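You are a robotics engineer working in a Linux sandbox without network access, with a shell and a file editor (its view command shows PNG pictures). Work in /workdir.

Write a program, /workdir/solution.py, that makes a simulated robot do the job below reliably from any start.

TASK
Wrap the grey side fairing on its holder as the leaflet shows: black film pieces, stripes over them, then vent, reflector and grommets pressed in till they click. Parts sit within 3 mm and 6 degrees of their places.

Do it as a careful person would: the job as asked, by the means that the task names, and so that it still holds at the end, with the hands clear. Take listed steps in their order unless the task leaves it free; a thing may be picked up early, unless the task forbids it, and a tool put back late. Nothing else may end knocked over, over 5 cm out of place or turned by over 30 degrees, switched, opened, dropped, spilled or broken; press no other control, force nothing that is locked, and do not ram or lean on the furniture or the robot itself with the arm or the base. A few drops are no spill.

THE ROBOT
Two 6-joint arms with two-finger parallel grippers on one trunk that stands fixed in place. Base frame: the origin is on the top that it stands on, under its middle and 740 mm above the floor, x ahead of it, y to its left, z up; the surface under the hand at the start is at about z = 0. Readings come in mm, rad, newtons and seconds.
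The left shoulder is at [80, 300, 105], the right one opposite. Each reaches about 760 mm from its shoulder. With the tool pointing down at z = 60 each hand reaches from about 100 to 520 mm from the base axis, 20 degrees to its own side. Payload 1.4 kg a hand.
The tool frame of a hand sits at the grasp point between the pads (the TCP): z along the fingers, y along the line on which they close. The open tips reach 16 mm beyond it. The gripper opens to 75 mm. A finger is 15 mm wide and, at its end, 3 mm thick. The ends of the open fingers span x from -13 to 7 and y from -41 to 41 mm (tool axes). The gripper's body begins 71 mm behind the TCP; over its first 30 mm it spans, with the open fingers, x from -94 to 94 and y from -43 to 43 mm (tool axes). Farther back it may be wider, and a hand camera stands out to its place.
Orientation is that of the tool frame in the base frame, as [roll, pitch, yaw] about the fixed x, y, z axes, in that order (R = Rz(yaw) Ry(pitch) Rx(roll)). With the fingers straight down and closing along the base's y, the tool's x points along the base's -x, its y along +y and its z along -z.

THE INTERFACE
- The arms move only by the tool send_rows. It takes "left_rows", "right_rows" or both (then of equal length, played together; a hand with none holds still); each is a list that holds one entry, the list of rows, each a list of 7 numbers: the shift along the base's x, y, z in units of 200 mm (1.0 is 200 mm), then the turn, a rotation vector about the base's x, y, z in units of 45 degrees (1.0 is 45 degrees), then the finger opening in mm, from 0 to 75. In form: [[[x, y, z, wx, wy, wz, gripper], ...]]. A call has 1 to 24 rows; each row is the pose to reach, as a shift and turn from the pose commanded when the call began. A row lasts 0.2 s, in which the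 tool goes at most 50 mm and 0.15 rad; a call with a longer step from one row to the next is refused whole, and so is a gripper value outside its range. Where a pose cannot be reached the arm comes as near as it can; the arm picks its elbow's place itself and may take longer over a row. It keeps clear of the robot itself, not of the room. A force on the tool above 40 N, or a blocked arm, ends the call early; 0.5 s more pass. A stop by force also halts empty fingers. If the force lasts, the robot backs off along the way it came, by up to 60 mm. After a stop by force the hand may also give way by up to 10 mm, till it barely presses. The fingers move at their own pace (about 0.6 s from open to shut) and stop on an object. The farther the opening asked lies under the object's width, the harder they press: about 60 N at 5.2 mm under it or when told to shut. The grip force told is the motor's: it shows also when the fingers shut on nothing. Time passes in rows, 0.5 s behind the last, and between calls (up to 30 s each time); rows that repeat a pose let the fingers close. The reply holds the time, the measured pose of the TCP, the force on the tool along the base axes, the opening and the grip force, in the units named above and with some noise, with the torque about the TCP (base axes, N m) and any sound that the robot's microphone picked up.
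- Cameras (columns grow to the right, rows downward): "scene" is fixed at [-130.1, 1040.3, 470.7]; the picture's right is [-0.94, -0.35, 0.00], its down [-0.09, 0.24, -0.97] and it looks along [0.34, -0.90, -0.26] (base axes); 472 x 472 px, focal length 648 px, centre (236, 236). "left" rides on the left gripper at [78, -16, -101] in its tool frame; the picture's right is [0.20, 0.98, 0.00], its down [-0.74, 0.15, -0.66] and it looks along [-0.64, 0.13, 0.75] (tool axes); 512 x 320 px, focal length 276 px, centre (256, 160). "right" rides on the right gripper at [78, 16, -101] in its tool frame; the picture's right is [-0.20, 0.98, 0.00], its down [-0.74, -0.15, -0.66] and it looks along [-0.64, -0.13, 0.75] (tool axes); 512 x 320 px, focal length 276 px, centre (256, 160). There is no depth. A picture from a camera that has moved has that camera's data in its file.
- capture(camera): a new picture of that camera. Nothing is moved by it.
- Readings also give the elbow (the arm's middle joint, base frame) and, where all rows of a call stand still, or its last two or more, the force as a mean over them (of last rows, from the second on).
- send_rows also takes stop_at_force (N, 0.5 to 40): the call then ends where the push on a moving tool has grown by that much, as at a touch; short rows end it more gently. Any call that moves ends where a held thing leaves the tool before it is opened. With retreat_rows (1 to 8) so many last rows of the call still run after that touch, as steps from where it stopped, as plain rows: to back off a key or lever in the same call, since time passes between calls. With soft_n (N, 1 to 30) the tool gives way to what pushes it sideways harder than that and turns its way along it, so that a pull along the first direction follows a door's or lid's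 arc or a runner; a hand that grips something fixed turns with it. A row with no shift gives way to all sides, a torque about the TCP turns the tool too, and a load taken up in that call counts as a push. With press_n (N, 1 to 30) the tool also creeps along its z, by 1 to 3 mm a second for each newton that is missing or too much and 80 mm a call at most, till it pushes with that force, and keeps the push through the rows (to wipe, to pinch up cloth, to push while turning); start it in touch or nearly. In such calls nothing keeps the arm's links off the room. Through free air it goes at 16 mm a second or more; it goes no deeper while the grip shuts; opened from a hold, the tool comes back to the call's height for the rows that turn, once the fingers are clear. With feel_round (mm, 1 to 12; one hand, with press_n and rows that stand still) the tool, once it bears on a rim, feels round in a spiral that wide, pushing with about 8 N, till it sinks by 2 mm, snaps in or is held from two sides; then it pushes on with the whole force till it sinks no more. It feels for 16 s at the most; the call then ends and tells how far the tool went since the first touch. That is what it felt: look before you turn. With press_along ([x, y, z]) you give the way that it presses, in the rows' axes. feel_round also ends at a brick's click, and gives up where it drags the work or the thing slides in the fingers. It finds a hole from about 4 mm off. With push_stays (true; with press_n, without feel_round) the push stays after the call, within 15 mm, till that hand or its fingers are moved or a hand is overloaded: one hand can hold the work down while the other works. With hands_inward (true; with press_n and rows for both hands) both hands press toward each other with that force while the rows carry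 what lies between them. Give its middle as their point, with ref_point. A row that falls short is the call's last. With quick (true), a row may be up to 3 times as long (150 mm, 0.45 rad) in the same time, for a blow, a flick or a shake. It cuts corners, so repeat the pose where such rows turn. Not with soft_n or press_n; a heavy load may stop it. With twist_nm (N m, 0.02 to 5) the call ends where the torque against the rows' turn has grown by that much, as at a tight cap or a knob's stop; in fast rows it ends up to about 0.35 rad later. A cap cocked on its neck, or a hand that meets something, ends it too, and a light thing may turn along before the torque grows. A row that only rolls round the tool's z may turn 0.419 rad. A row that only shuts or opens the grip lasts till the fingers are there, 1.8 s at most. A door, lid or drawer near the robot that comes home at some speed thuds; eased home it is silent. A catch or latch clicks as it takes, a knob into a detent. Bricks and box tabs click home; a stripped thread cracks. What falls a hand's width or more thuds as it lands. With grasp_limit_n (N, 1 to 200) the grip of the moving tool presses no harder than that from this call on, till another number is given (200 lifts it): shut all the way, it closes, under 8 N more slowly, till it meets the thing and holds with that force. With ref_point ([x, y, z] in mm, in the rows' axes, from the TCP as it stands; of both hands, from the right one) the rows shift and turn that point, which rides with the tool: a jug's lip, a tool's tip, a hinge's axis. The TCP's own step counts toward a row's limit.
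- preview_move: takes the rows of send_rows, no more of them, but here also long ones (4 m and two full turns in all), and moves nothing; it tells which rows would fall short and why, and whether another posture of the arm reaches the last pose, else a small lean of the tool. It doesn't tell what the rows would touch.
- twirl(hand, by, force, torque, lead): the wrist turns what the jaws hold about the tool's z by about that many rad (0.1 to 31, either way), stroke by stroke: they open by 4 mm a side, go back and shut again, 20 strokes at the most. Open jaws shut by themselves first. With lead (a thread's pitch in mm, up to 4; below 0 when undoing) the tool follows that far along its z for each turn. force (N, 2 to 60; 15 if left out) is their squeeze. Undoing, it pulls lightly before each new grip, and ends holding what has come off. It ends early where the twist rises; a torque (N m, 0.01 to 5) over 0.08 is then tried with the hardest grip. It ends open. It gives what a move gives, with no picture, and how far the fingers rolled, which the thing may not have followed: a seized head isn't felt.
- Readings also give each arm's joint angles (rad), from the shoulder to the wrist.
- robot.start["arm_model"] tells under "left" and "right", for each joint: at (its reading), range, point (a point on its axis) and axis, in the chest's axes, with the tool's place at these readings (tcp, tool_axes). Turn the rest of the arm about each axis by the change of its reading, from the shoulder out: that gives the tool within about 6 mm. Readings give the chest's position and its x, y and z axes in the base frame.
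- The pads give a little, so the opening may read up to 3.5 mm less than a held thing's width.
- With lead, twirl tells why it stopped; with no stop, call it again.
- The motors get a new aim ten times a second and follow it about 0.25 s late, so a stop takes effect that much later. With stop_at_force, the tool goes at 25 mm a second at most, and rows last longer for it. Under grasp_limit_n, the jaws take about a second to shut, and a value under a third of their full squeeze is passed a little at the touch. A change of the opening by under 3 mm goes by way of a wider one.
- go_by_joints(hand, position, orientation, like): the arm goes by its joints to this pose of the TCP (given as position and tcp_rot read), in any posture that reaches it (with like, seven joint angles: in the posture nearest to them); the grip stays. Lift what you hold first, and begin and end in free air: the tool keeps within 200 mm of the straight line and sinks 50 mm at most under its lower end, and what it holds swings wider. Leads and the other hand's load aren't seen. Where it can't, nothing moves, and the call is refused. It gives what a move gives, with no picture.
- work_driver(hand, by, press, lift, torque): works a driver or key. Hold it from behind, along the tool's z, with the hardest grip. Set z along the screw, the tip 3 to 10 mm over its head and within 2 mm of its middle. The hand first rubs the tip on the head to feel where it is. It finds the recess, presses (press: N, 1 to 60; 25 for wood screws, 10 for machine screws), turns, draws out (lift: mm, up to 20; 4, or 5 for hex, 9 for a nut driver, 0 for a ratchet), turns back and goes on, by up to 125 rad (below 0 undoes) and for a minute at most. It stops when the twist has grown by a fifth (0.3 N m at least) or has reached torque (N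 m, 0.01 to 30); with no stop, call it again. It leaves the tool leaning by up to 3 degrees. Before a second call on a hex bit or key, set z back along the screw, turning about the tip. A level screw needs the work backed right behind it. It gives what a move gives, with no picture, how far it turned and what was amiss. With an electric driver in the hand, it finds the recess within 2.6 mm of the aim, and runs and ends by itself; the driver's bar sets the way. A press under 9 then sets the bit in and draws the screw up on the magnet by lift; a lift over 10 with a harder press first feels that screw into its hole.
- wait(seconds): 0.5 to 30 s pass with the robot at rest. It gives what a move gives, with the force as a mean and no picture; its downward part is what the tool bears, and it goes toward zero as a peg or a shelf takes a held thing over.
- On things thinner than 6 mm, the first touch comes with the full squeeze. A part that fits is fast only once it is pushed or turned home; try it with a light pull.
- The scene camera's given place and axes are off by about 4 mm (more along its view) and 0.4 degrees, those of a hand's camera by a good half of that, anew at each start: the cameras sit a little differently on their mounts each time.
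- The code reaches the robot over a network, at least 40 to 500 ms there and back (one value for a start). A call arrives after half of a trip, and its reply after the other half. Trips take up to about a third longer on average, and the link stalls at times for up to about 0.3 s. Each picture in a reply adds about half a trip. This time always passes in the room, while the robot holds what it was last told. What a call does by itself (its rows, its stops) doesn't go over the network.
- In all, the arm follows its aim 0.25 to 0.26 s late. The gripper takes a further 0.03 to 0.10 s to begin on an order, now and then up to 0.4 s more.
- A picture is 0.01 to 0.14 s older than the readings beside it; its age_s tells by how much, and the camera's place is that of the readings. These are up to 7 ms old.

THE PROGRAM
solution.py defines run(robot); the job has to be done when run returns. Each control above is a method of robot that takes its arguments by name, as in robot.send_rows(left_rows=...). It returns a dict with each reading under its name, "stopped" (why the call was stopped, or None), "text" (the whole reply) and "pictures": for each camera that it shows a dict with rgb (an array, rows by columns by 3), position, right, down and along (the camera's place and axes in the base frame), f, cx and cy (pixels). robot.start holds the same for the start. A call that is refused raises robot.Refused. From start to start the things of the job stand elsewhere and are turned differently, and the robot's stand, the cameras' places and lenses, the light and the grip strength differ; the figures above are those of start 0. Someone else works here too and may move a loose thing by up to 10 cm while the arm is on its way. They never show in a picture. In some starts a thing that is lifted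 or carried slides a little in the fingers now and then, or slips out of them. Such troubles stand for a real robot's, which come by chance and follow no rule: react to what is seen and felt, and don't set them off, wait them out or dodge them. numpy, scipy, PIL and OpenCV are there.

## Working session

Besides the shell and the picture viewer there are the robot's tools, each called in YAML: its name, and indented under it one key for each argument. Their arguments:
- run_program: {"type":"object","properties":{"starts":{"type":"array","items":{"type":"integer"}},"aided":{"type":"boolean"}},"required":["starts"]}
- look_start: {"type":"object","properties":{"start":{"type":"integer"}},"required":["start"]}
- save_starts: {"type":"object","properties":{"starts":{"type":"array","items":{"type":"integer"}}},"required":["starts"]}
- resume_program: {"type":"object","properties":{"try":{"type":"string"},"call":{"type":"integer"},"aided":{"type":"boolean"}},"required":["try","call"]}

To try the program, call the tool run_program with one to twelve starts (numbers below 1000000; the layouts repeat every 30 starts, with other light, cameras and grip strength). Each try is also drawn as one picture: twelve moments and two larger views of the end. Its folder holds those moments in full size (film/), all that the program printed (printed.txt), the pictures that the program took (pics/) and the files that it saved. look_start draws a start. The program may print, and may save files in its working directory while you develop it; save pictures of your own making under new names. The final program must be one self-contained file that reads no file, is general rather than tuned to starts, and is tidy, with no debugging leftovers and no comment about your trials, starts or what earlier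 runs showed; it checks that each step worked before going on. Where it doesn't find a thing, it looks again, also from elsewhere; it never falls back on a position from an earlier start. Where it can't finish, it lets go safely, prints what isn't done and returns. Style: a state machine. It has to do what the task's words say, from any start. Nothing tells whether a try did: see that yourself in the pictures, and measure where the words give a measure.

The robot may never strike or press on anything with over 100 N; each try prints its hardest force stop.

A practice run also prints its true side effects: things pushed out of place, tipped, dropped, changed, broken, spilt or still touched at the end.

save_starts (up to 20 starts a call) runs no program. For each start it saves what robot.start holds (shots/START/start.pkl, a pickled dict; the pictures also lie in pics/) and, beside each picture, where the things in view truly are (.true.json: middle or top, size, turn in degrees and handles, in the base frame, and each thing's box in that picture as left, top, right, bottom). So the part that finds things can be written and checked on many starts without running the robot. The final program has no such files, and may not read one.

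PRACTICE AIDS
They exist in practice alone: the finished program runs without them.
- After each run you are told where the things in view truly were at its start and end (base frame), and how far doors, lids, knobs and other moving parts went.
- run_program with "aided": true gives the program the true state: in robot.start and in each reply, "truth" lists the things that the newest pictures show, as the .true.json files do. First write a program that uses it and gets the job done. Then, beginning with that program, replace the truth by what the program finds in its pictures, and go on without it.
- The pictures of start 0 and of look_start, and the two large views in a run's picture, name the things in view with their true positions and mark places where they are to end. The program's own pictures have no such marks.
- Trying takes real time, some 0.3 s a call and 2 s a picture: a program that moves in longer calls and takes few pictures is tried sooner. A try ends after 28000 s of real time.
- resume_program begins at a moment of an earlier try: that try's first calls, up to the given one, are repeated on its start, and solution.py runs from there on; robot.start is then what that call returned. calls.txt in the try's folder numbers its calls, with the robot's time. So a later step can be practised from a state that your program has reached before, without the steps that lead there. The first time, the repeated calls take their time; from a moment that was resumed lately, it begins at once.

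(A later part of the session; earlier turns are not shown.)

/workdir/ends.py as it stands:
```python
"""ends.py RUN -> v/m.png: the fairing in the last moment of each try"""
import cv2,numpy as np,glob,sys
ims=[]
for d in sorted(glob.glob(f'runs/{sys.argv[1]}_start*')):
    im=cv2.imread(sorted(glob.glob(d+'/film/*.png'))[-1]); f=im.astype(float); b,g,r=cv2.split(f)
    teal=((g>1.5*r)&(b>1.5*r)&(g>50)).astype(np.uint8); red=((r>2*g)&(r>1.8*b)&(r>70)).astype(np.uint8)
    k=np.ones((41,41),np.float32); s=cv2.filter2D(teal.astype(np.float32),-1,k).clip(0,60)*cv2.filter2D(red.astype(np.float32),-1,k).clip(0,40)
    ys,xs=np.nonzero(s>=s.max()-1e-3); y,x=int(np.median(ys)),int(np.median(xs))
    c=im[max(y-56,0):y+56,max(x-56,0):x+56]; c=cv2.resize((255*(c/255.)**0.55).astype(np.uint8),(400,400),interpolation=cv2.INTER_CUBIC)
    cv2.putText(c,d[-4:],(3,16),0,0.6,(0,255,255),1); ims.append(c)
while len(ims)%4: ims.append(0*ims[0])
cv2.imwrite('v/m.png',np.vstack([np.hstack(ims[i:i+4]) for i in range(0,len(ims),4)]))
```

run_program:
  starts: [1064,1067,1069,1072,1075,1078,1103]
  aided: false

```text
start 1064: the program ran to its end; ended at 1271 s after 602 calls; force stops 0; side effects: none; picture: runs/073_start1064/film.png
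truly, at the start (base frame, mm): long black film piece middle [402.0, -257.0, 70.0], turned 178.0 degrees; teal vinyl stripe middle [365.0, -412.0, 70.0], turned 178.0 degrees; tapered black film piece middle [380.0, 236.0, 70.0], turned -13.0 degrees; red vinyl stripe middle [380.0, 398.0, 70.0], turned -13.0 degrees; pointed black film piece middle [365.0, 321.0, 70.0], turned -13.0 degrees; short black film piece middle [346.0, -336.0, 70.0], turned 178.0 degrees; black vent grille middle [525.0, -13.0, 10.0], turned 93.0 degrees; orange reflector middle [538.0, 114.0, 10.0], turned 80.0 degrees; rubber grommet middle [537.0, -161.0, 9.0], turned 155.0 degrees; rubber grommet middle [403.0, 137.0, 9.0], turned 83.0 degrees; rubber grommet middle [538.0, -113.0, 9.0], turned 156.0 degrees; liner block middle [426.0, 301.0, 35.0], turned -103.0 degrees; liner block middle [424.0, -330.0, 35.0], turned -92.0 degrees; orange felt squeegee middle [259.0, -367.0, 5.0], turned -77.0 degrees; stepped side panel middle [394.0, -520.0, 64.0], turned -90.0 degrees; stepped side panel middle [394.0, -565.0, 64.0], turned -90.0 degrees
truly, at the end (base frame, mm): long black film piece middle [281.0, -27.0, 35.0], turned -91.0 degrees; teal vinyl stripe middle [289.0, -30.0, 38.0], turned -90.0 degrees; tapered black film piece middle [355.0, -35.0, 36.0], turned -89.0 degrees; red vinyl stripe middle [351.0, -35.0, 38.0], turned -89.0 degrees; pointed black film piece middle [314.0, 55.0, 34.0], turned -89.0 degrees; short black film piece middle [321.0, -113.0, 34.0], turned -89.0 degrees; black vent grille middle [319.0, -18.0, 45.0], turned -90.0 degrees; orange reflector middle [320.0, -67.0, 43.0], turned 64.0 degrees; rubber grommet middle [386.0, -69.0, 25.0],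 turned 32.0 degrees; rubber grommet middle [248.0, 13.0, 25.0], turned 86.0 degrees; rubber grommet middle [328.0, -162.0, 25.0], turned 123.0 degrees; liner block middle [425.0, -329.0, 35.0], turned -93.0 degrees; liner block middle [426.0, 301.0, 35.0], turned -103.0 degrees; orange felt squeegee middle [259.0, -367.0, 5.0], turned -77.0 degrees; stepped side panel middle [394.0, -520.0, 64.0], turned -90.0 degrees; stepped side panel middle [394.0, -565.0, 64.0], turned -90.0 degrees
Done: survey of the bench
Done: long film
Done: tapered film
Done: pointed film
Done: short film
Done: red stripe
Done: teal stripe
Done: vent
Done: reflector
Done: grommet
Done: grommet
Done: grommet
The fairing is wrapped and fitted.

start 1067: the program ran to its end; ended at 1648 s after 702 calls; force stops 0; side effects: none; picture: runs/073_start1067/film.png
truly, at the start (base frame, mm): long black film piece middle [444.0, -215.0, 70.0], turned -180.0 degrees; teal vinyl stripe middle [413.0, -372.0, 70.0], turned -180.0 degrees; tapered black film piece middle [425.0, 242.0, 70.0], turned -4.0 degrees; red vinyl stripe middle [399.0, 402.0, 70.0], turned -4.0 degrees; pointed black film piece middle [394.0, 324.0, 70.0], turned -4.0 degrees; short black film piece middle [391.0, -296.0, 70.0], turned -180.0 degrees; black vent grille middle [224.0, 249.0, 10.0], turned -126.0 degrees; orange reflector middle [344.0, -173.0, 10.0], turned 78.0 degrees; rubber grommet middle [533.0, -125.0, 9.0], turned -101.0 degrees; rubber grommet middle [533.0, -49.0, 9.0], turned 117.0 degrees; rubber grommet middle [535.0, 103.0, 9.0], turned 86.0 degrees; liner block middle [460.0, 313.0, 35.0], turned -94.0 degrees; liner block middle [470.0, -288.0, 35.0], turned -90.0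 degrees; orange felt squeegee middle [248.0, -296.0, 5.0], turned -67.0 degrees; stepped side panel middle [394.0, -470.0, 64.0], turned -90.0 degrees; stepped side panel middle [394.0, -515.0, 64.0], turned -90.0 degrees
truly, at the end (base frame, mm): long black film piece middle [281.0, 21.0, 35.0], turned -90.0 degrees; teal vinyl stripe middle [290.0, 19.0, 38.0], turned -90.0 degrees; tapered black film piece middle [356.0, 14.0, 35.0], turned -90.0 degrees; red vinyl stripe middle [350.0, 14.0, 38.0], turned -90.0 degrees; pointed black film piece middle [315.0, 104.0, 34.0], turned -89.0 degrees; short black film piece middle [323.0, -66.0, 34.0], turned -89.0 degrees; black vent grille middle [320.0, 31.0, 45.0], turned -89.0 degrees; orange reflector middle [320.0, -18.0, 43.0], turned -174.0 degrees; rubber grommet middle [249.0, 62.0, 25.0], turned -80.0 degrees; rubber grommet middle [386.0, -20.0, 25.0], turned 116.0 degrees; stepped side panel middle [394.0, -470.0, 64.0], turned -90.0 degrees; stepped side panel middle [394.0, -515.0, 64.0], turned -90.0 degrees; orange felt squeegee middle [248.0, -296.0, 5.0], turned -67.0 degrees; liner block middle [462.0, 313.0, 35.0], turned -94.0 degrees; liner block middle [469.0, -288.0, 35.0], turned -90.0 degrees; slotted rack middle [385.0, -515.0, 9.0], turned -90.0 degrees
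Done: survey of the bench
Done: long film
Done: tapered film
Done: pointed film
Done: short film
Done: red stripe
Done: teal stripe
Done: vent
Done: reflector
Done: grommet
Done: grommet
Done: grommet
The fairing is wrapped and fitted.

start 1069: the program ran to its end; ended at 1620 s after 703 calls; force stops 0; side effects: none; picture: runs/073_start1069/film.png
truly, at the start (base frame, mm): long black film piece middle [421.0, -293.0, 70.0], turned 177.0 degrees; teal vinyl stripe middle [380.0, -448.0, 70.0], turned 177.0 degrees; tapered black film piece middle [440.0, 217.0, 70.0], turned 1.0 degrees; red vinyl stripe middle [399.0, 375.0, 70.0], turned 1.0 degrees; pointed black film piece middle [400.0, 298.0, 70.0], turned 1.0 degrees; short black film piece middle [364.0, -371.0, 70.0], turned 177.0 degrees; black vent grille middle [192.0, 202.0, 10.0], turned -57.0 degrees; orange reflector middle [528.0, -15.0, 10.0], turned 79.0 degrees; rubber grommet middle [414.0, -214.0, 9.0], turned -94.0 degrees; rubber grommet middle [318.0, 127.0, 9.0], turned 21.0 degrees; rubber grommet middle [518.0, 123.0, 9.0], turned 55.0 degrees; liner block middle [469.0, 293.0, 35.0], turned -89.0 degrees; liner block middle [442.0, -367.0, 35.0], turned -93.0 degrees; stepped side panel middle [394.0, -520.0, 64.0], turned -90.0 degrees; grey side fairing middle [318.0, -41.0, 27.0], turned -90.0 degrees; slotted rack middle [385.0, -565.0, 9.0], turned -90.0 degrees
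truly, at the end (base frame, mm): long black film piece middle [282.0, -27.0, 35.0], turned -91.0 degrees; teal vinyl stripe middle [289.0, -30.0, 38.0], turned -90.0 degrees; tapered black film piece middle [357.0, -37.0, 35.0], turned -90.0 degrees; red vinyl stripe middle [350.0, -37.0, 38.0], turned -91.0 degrees; pointed black film piece middle [315.0, 53.0, 34.0], turned -90.0 degrees; short black film piece middle [321.0, -115.0, 34.0], turned -90.0 degrees; black vent grille middle [320.0, -19.0, 45.0], turned -91.0 degrees; orange reflector middle [320.0, -68.0, 43.0], turned 163.0 degrees; rubber grommet middle [328.0, -163.0, 25.0], turned -124.0 degrees; rubber grommet middle [386.0, -71.0, 25.0], turned -44.0 degrees; rubber grommet middle [249.0, 12.0, 25.0], turned 26.0 degrees; liner block middle [441.0, -367.0, 35.0], turned -94.0 degrees; stepped side panel middle [394.0, -520.0, 64.0], turned -90.0 degrees; liner block middle [469.0, 293.0, 35.0], turned -89.0 degrees; stepped side panel middle [394.0, -565.0, 64.0], turned -90.0 degrees; slotted rack middle [385.0, -565.0, 9.0], turned -90.0 degrees
Done: survey of the bench
Done: long film
Done: tapered film
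Done: pointed film
Done: short film
Done: red stripe
Done: teal stripe
Done: vent
Trouble in state take: the right hand does not get to the reflector
Done: reflector
Done: grommet
Done: grommet
Done: grommet
The fairing is wrapped and fitted.

start 1072: the program ran to its end; ended at 1338 s after 654 calls; force stops 0; side effects: none; picture: runs/073_start1072/film.png
truly, at the start (base frame, mm): long black film piece middle [434.0, -307.0, 70.0], turned 180.0 degrees; teal vinyl stripe middle [402.0, -464.0, 70.0], turned -180.0 degrees; tapered black film piece middle [336.0, 217.0, 70.0], turned -7.0 degrees; red vinyl stripe middle [319.0, 378.0, 70.0], turned -7.0 degrees; pointed black film piece middle [310.0, 300.0, 70.0], turned -7.0 degrees; short black film piece middle [380.0, -388.0, 70.0], turned -180.0 degrees; black vent grille middle [211.0, 133.0, 10.0], turned 8.0 degrees; orange reflector middle [519.0, -229.0, 10.0], turned -58.0 degrees; rubber grommet middle [506.0, 98.0, 9.0], turned 27.0 degrees; rubber grommet middle [531.0, -129.0, 9.0], turned 6.0 degrees; rubber grommet middle [248.0, -284.0, 9.0], turned 144.0 degrees; liner block middle [375.0, 286.0, 35.0], turned -97.0 degrees; liner block middle [459.0, -380.0, 35.0], turned -90.0 degrees; orange felt squeegee middle [284.0, -369.0, 5.0], turned -91.0 degrees; grey side fairing middle [318.0, -91.0, 27.0], turned -90.0 degrees; fittings board middle [475.0, -80.0, 8.0], turned -90.0 degrees
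truly, at the end (base frame, mm): long black film piece middle [281.0, -79.0, 35.0], turned -90.0 degrees; teal vinyl stripe middle [288.0, -79.0, 38.0], turned -89.0 degrees; tapered black film piece middle [355.0, -85.0, 36.0], turned -89.0 degrees; red vinyl stripe middle [349.0, -86.0, 38.0], turned -85.0 degrees; pointed black film piece middle [314.0, 6.0, 34.0], turned -89.0 degrees; short black film piece middle [321.0, -165.0, 34.0], turned -91.0 degrees; black vent grille middle [319.0, -69.0, 45.0], turned -91.0 degrees; orange reflector middle [319.0, -118.0, 43.0], turned 40.0 degrees; rubber grommet middle [385.0, -120.0, 25.0], turned 11.0 degrees; rubber grommet middle [248.0, -38.0, 25.0], turned 95.0 degrees; rubber grommet middle [327.0, -213.0, 25.0], turned 113.0 degrees; liner block middle [376.0, 285.0, 35.0], turned -97.0 degrees; orange felt squeegee middle [284.0, -369.0, 5.0], turned -91.0 degrees; liner block middle [457.0, -379.0, 35.0], turned -91.0 degrees; stepped side panel middle [394.0, -570.0, 64.0], turned -90.0 degrees; stepped side panel middle [394.0, -615.0, 64.0], turned -90.0 degrees
Done: survey of the bench
Done: long film
Done: tapered film
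Done: pointed film
Done: short film
Done: red stripe
Done: teal stripe
Done: vent
Done: reflector
Done: grommet
Done: grommet
Done: grommet
The fairing is wrapped and fitted.

start 1075: the program ran to its end; ended at 1461 s after 677 calls; force stops 0; side effects: none; picture: runs/073_start1075/film.png
truly, at the start (base frame, mm): long black film piece middle [433.0, -267.0, 70.0], turned 176.0 degrees; teal vinyl stripe middle [391.0, -421.0, 70.0], turned 176.0 degrees; tapered black film piece middle [376.0, 271.0, 70.0], turned 36.0 degrees; red vinyl stripe middle [255.0, 380.0, 70.0], turned 36.0 degrees; pointed black film piece middle [300.0, 321.0, 70.0], turned 36.0 degrees; short black film piece middle [375.0, -344.0, 70.0], turned 176.0 degrees; black vent grille middle [475.0, 65.0, 19.0], turned -90.0 degrees; orange reflector middle [286.0, 145.0, 10.0], turned -24.0 degrees; rubber grommet middle [248.0, -240.0, 9.0], turned -100.0 degrees; liner block middle [359.0, 352.0, 35.0], turned -54.0 degrees; liner block middle [453.0, -341.0, 35.0], turned -94.0 degrees; orange felt squeegee middle [221.0, -327.0, 5.0], turned -112.0 degrees; stepped side panel middle [394.0, -520.0, 64.0], turned -90.0 degrees; stepped side panel middle [394.0, -565.0, 64.0], turned -90.0 degrees; grey side fairing middle [318.0, -41.0, 27.0], turned -90.0 degrees; slotted rack middle [385.0, -565.0, 9.0], turned -90.0 degrees
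truly, at the end (base frame, mm): long black film piece middle [280.0, -29.0, 35.0], turned -91.0 degrees; teal vinyl stripe middle [289.0, -30.0, 38.0], turned -90.0 degrees; tapered black film piece middle [357.0, -37.0, 35.0], turned -90.0 degrees; pointed black film piece middle [314.0, 53.0, 34.0], turned -89.0 degrees; black vent grille middle [320.0, -19.0, 45.0], turned -90.0 degrees; orange reflector middle [319.0, -68.0, 43.0], turned 50.0 degrees; rubber grommet middle [327.0, -163.0, 25.0], turned -47.0 degrees; rubber grommet middle [249.0, 12.0, 25.0], turned 77.0 degrees; liner block middle [360.0, 352.0, 35.0], turned -54.0 degrees; liner block middle [452.0, -341.0, 35.0], turned -94.0 degrees; stepped side panel middle [394.0, -520.0, 64.0], turned -90.0 degrees; orange felt squeegee middle [221.0, -327.0, 5.0], turned -112.0 degrees; stepped side panel middle [394.0, -565.0, 64.0], turned -90.0 degrees; slotted rack middle [385.0, -565.0, 9.0], turned -90.0 degrees; teal header sign middle [385.0, -610.0, 40.0], turned 0.0 degrees; teal vinyl roll middle [711.0, -408.0, 153.0], turned -120.0 degrees
Done: survey of the bench
Trouble in state steer: the long film is not to be seen on the fairing
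Done: long film
Done: tapered film
Done: pointed film
Done: short film
Done: red stripe
Done: teal stripe
Trouble in state bring: the vent sits askew in the fingers
Done: vent
Done: reflector
Done: grommet
Done: grommet
Done: grommet
The fairing is wrapped and fitted.

start 1078: the program ran to its end; ended at 1512 s after 642 calls; force stops 0; side effects: none; picture: runs/073_start1078/film.png
truly, at the start (base frame, mm): long black film piece middle [429.0, -166.0, 70.0], turned -175.0 degrees; teal vinyl stripe middle [410.0, -325.0, 70.0], turned -175.0 degrees; tapered black film piece middle [379.0, 306.0, 70.0], turned 4.0 degrees; red vinyl stripe middle [331.0, 465.0, 70.0], turned 4.0 degrees; pointed black film piece middle [335.0, 388.0, 70.0], turned 4.0 degrees; short black film piece middle [382.0, -250.0, 70.0], turned -175.0 degrees; black vent grille middle [475.0, 165.0, 19.0], turned -90.0 degrees; orange reflector middle [481.0, 236.0, 10.0], turned 117.0 degrees; rubber grommet middle [240.0, -212.0, 9.0], turned -35.0 degrees; rubber grommet middle [531.0, 160.0, 9.0], turned -165.0 degrees; rubber grommet middle [529.0, -9.0, 9.0], turned 67.0 degrees; liner block middle [404.0, 385.0, 35.0], turned -86.0 degrees; liner block middle [461.0, -237.0, 35.0], turned -85.0 degrees; stepped side panel middle [394.0, -420.0, 64.0], turned -90.0 degrees; stepped side panel middle [394.0, -465.0, 64.0], turned -90.0 degrees; slotted rack middle [385.0, -465.0, 9.0], turned -90.0 degrees
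truly, at the end (base frame, mm): long black film piece middle [282.0, 71.0, 35.0], turned -91.0 degrees; teal vinyl stripe middle [290.0, 70.0, 39.0], turned -90.0 degrees; tapered black film piece middle [356.0, 63.0, 35.0], turned -90.0 degrees; red vinyl stripe middle [350.0, 64.0, 38.0], turned -89.0 degrees; pointed black film piece middle [315.0, 154.0, 34.0], turned -90.0 degrees; short black film piece middle [321.0, -15.0, 34.0], turned -89.0 degrees; black vent grille middle [319.0, 81.0, 45.0], turned -89.0 degrees; orange reflector middle [319.0, 32.0, 43.0], turned 105.0 degrees; rubber grommet middle [385.0, 30.0, 25.0], turned -6.0 degrees; rubber grommet middle [248.0, 112.0, 25.0], turned 94.0 degrees; rubber grommet middle [327.0, -63.0, 25.0], turned 129.0 degrees; liner block middle [405.0, 385.0, 35.0], turned -86.0 degrees; stepped side panel middle [394.0, -420.0, 64.0], turned -90.0 degrees; stepped side panel middle [394.0, -465.0, 64.0], turned -90.0 degrees; teal header sign middle [385.0, -510.0, 40.0], turned 0.0 degrees; slotted rack middle [385.0, -465.0, 9.0], turned -90.0 degrees
Done: survey of the bench
Done: long film
Done: tapered film
Done: pointed film
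Done: short film
Done: red stripe
Done: teal stripe
Done: vent
Done: reflector
Trouble in state approach: the right hand does not get to the grommet
Done: grommet
Done: grommet
Done: grommet
The fairing is wrapped and fitted.

start 1103: the program ran to its end; ended at 1557 s after 726 calls; force stops 0; side effects: none; picture: runs/073_start1103/film.png
truly, at the start (base frame, mm): long black film piece middle [434.0, -357.0, 70.0], turned 180.0 degrees; teal vinyl stripe middle [402.0, -514.0, 70.0], turned -180.0 degrees; tapered black film piece middle [329.0, 133.0, 70.0], turned -14.0 degrees; red vinyl stripe middle [332.0, 295.0, 70.0], turned -14.0 degrees; pointed black film piece middle [316.0, 218.0, 70.0], turned -14.0 degrees; short black film piece middle [380.0, -438.0, 70.0], turned -180.0 degrees; black vent grille middle [175.0, 14.0, 10.0], turned 165.0 degrees; orange reflector middle [536.0, -166.0, 10.0], turned 109.0 degrees; rubber grommet middle [256.0, -311.0, 9.0], turned 175.0 degrees; rubber grommet middle [484.0, -292.0, 9.0], turned 30.0 degrees; rubber grommet middle [429.0, -563.0, 9.0], turned -79.0 degrees; liner block middle [377.0, 197.0, 35.0], turned -104.0 degrees; orange felt squeegee middle [152.0, -404.0, 5.0], turned -109.0 degrees; stepped side panel middle [394.0, -620.0, 64.0], turned -90.0 degrees; slotted rack middle [385.0, -665.0, 9.0], turned -90.0 degrees; stepped side panel middle [394.0, -665.0, 64.0], turned -90.0 degrees
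truly, at the end (base frame, mm): long black film piece middle [282.0, -129.0, 35.0], turned -91.0 degrees; teal vinyl stripe middle [288.0, -129.0, 38.0], turned -90.0 degrees; tapered black film piece middle [356.0, -138.0, 35.0], turned -90.0 degrees; red vinyl stripe middle [351.0, -135.0, 38.0], turned -91.0 degrees; pointed black film piece middle [314.0, -46.0, 34.0], turned -89.0 degrees; short black film piece middle [321.0, -215.0, 34.0], turned -89.0 degrees; black vent grille middle [320.0, -119.0, 45.0], turned -91.0 degrees; orange reflector middle [319.0, -168.0, 43.0], turned 139.0 degrees; rubber grommet middle [327.0, -263.0, 25.0], turned 23.0 degrees; rubber grommet middle [249.0, -88.0, 25.0], turned 9.0 degrees; rubber grommet middle [385.0, -170.0, 25.0], turned -66.0 degrees; liner block middle [459.0, -406.0, 35.0], turned -89.0 degrees; liner block middle [378.0, 196.0, 35.0], turned -104.0 degrees; orange felt squeegee middle [152.0, -404.0, 5.0], turned -109.0 degrees; grey side fairing middle [317.0, -141.0, 27.0], turned -90.0 degrees; stepped side panel middle [394.0, -620.0, 64.0], turned -90.0 degrees
Done: survey of the bench
Done: long film
Done: tapered film
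Done: pointed film
Done: short film
Done: red stripe
Done: teal stripe
Done: vent
Done: reflector
Done: grommet
Trouble in state bring: the grommet sits askew in the fingers
Done: grommet
Done: grommet
The fairing is wrapped and fitted.
```

```bash
cd /workdir && cmp solution.py final_C.py && echo same && (for s in 1064:318,-40 1067:318,9 1069:318,-41 1072:318,-91 1075:318,-41 1078:318,59 1103:317,-141; do (OMP_NUM_THREADS=1 timeout 40 python3 meas.py 073 $s > /tmp/m_${s%%:*}.txt 2>&1 &) ; done; timeout 15 python3 ends.py 073; for i in $(seq 1 25); do pgrep -f meas.py >/dev/null || break; sleep 1; done; tail -n 12 /tmp/m_10*.txt /tmp/m_1103.txt; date)
```

```text
same
==> /tmp/m_1064.txt <==
1064 long  +1.0,+0.4 -0.8d t+0 (0.82)#158 | taper -0.6,-1.4 +0.5d t-0 (0.70)#235 | point +0.4,+0.1 +0.2d t-1 (0.90)#312 | short +2.0,+0.9 +0.2d t-1 (0.82)#375 | red s -0.2,+0.8 +0.8d t+1 (0.80)#432 | teal  -0.9,+0.1 +0.1d t+0 (0.83)#489

==> /tmp/m_1067.txt <==
1067 long  -0.4,+1.3 -0.7d t+0 (0.84)#189 | taper +0.3,-0.6 +1.0d t-0 (0.76)#280 | point -0.2,+0.1 +0.3d t-1 (0.88)#349 | short -0.6,-0.5 +0.6d t-1 (0.83)#424 | red s -0.0,-0.7 +0.6d t+1 (0.79)#483 | teal  -0.6,-0.2 -0.1d t+1 (0.89)#540

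==> /tmp/m_1069.txt <==
1069 long  +1.0,+0.1 -0.6d t-0 (0.82)#163 | taper +0.4,-0.6 +0.3d t-0 (0.90)#255 | point +0.2,-0.5 +0.2d t-1 (0.86)#322 | short +1.0,+0.8 +0.2d t-2 (0.84)#386 | red s +1.2,-0.5 -0.7d t+1 (0.89)#442 | teal  +0.3,+1.0 +0.1d t+1 (0.83)#510

==> /tmp/m_1072.txt <==
1072 long  -0.7,+0.3 -0.1d t+0 (0.87)#160 | taper -0.9,-1.5 +0.7d t-0 (0.76)#243 | point -1.5,-0.4 +1.2d t-1 (0.87)#313 | short +0.7,+0.3 -0.9d t-1 (0.79)#380 | red s -0.0,-0.9 +5.7d t+1 (0.78)#434 | teal  +0.1,+0.7 +0.4d t+0 (0.92)#500

==> /tmp/m_1075.txt <==
1075 long  +0.1,+1.6 -0.6d t+0 (0.87)#200 | taper +0.4,-0.4 +0.0d t-0 (0.71)#275 | point +0.6,-0.7 +0.8d t-1 (0.84)#345 | short +0.3,-1.8 +0.7d t-1 (0.75)#415 | red s -0.2,+0.4 +0.2d t+1 (0.81)#466 | teal  +0.3,-0.1 +0.2d t+0 (0.83)#521

==> /tmp/m_1078.txt <==
1078 long  +0.1,+0.0 -0.8d t+0 (0.87)#161 | taper +1.9,-0.0 +1.4d t-0 (0.58)#246 | point +0.3,+1.2 -0.3d t-1 (0.85)#308 | short +0.8,+0.2 +0.4d t-0 (0.88)#381 | red s +0.4,-0.5 +0.4d t+1 (0.82)#440 | teal  -0.2,-1.1 -0.7d t+1 (0.92)#498

==> /tmp/m_1103.txt <==
1103 long  +0.4,-0.6 -0.7d t+0 (0.88)#147 | taper +1.8,-1.4 -0.1d t-0 (0.75)#238 | point +0.4,-0.7 +0.7d t-1 (0.77)#299 | short +0.9,+0.6 +0.6d t-0 (0.79)#363 | red s -0.8,+1.0 -0.8d t+1 (0.76)#419 | teal  +0.6,+0.3 +0.2d t+0 (0.95)#484
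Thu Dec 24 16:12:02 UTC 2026
```

View /workdir/v/m.png

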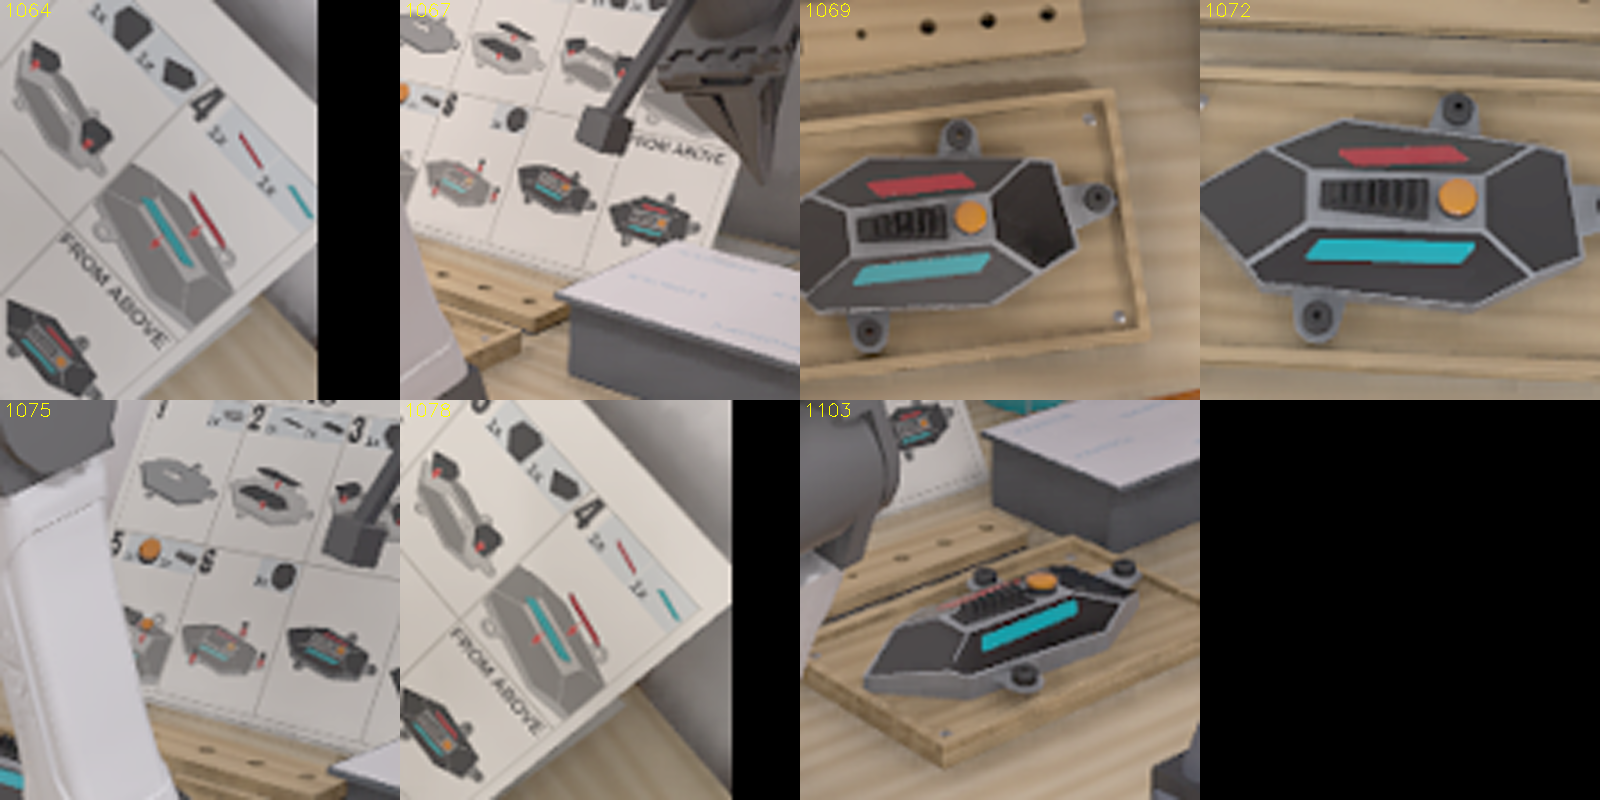

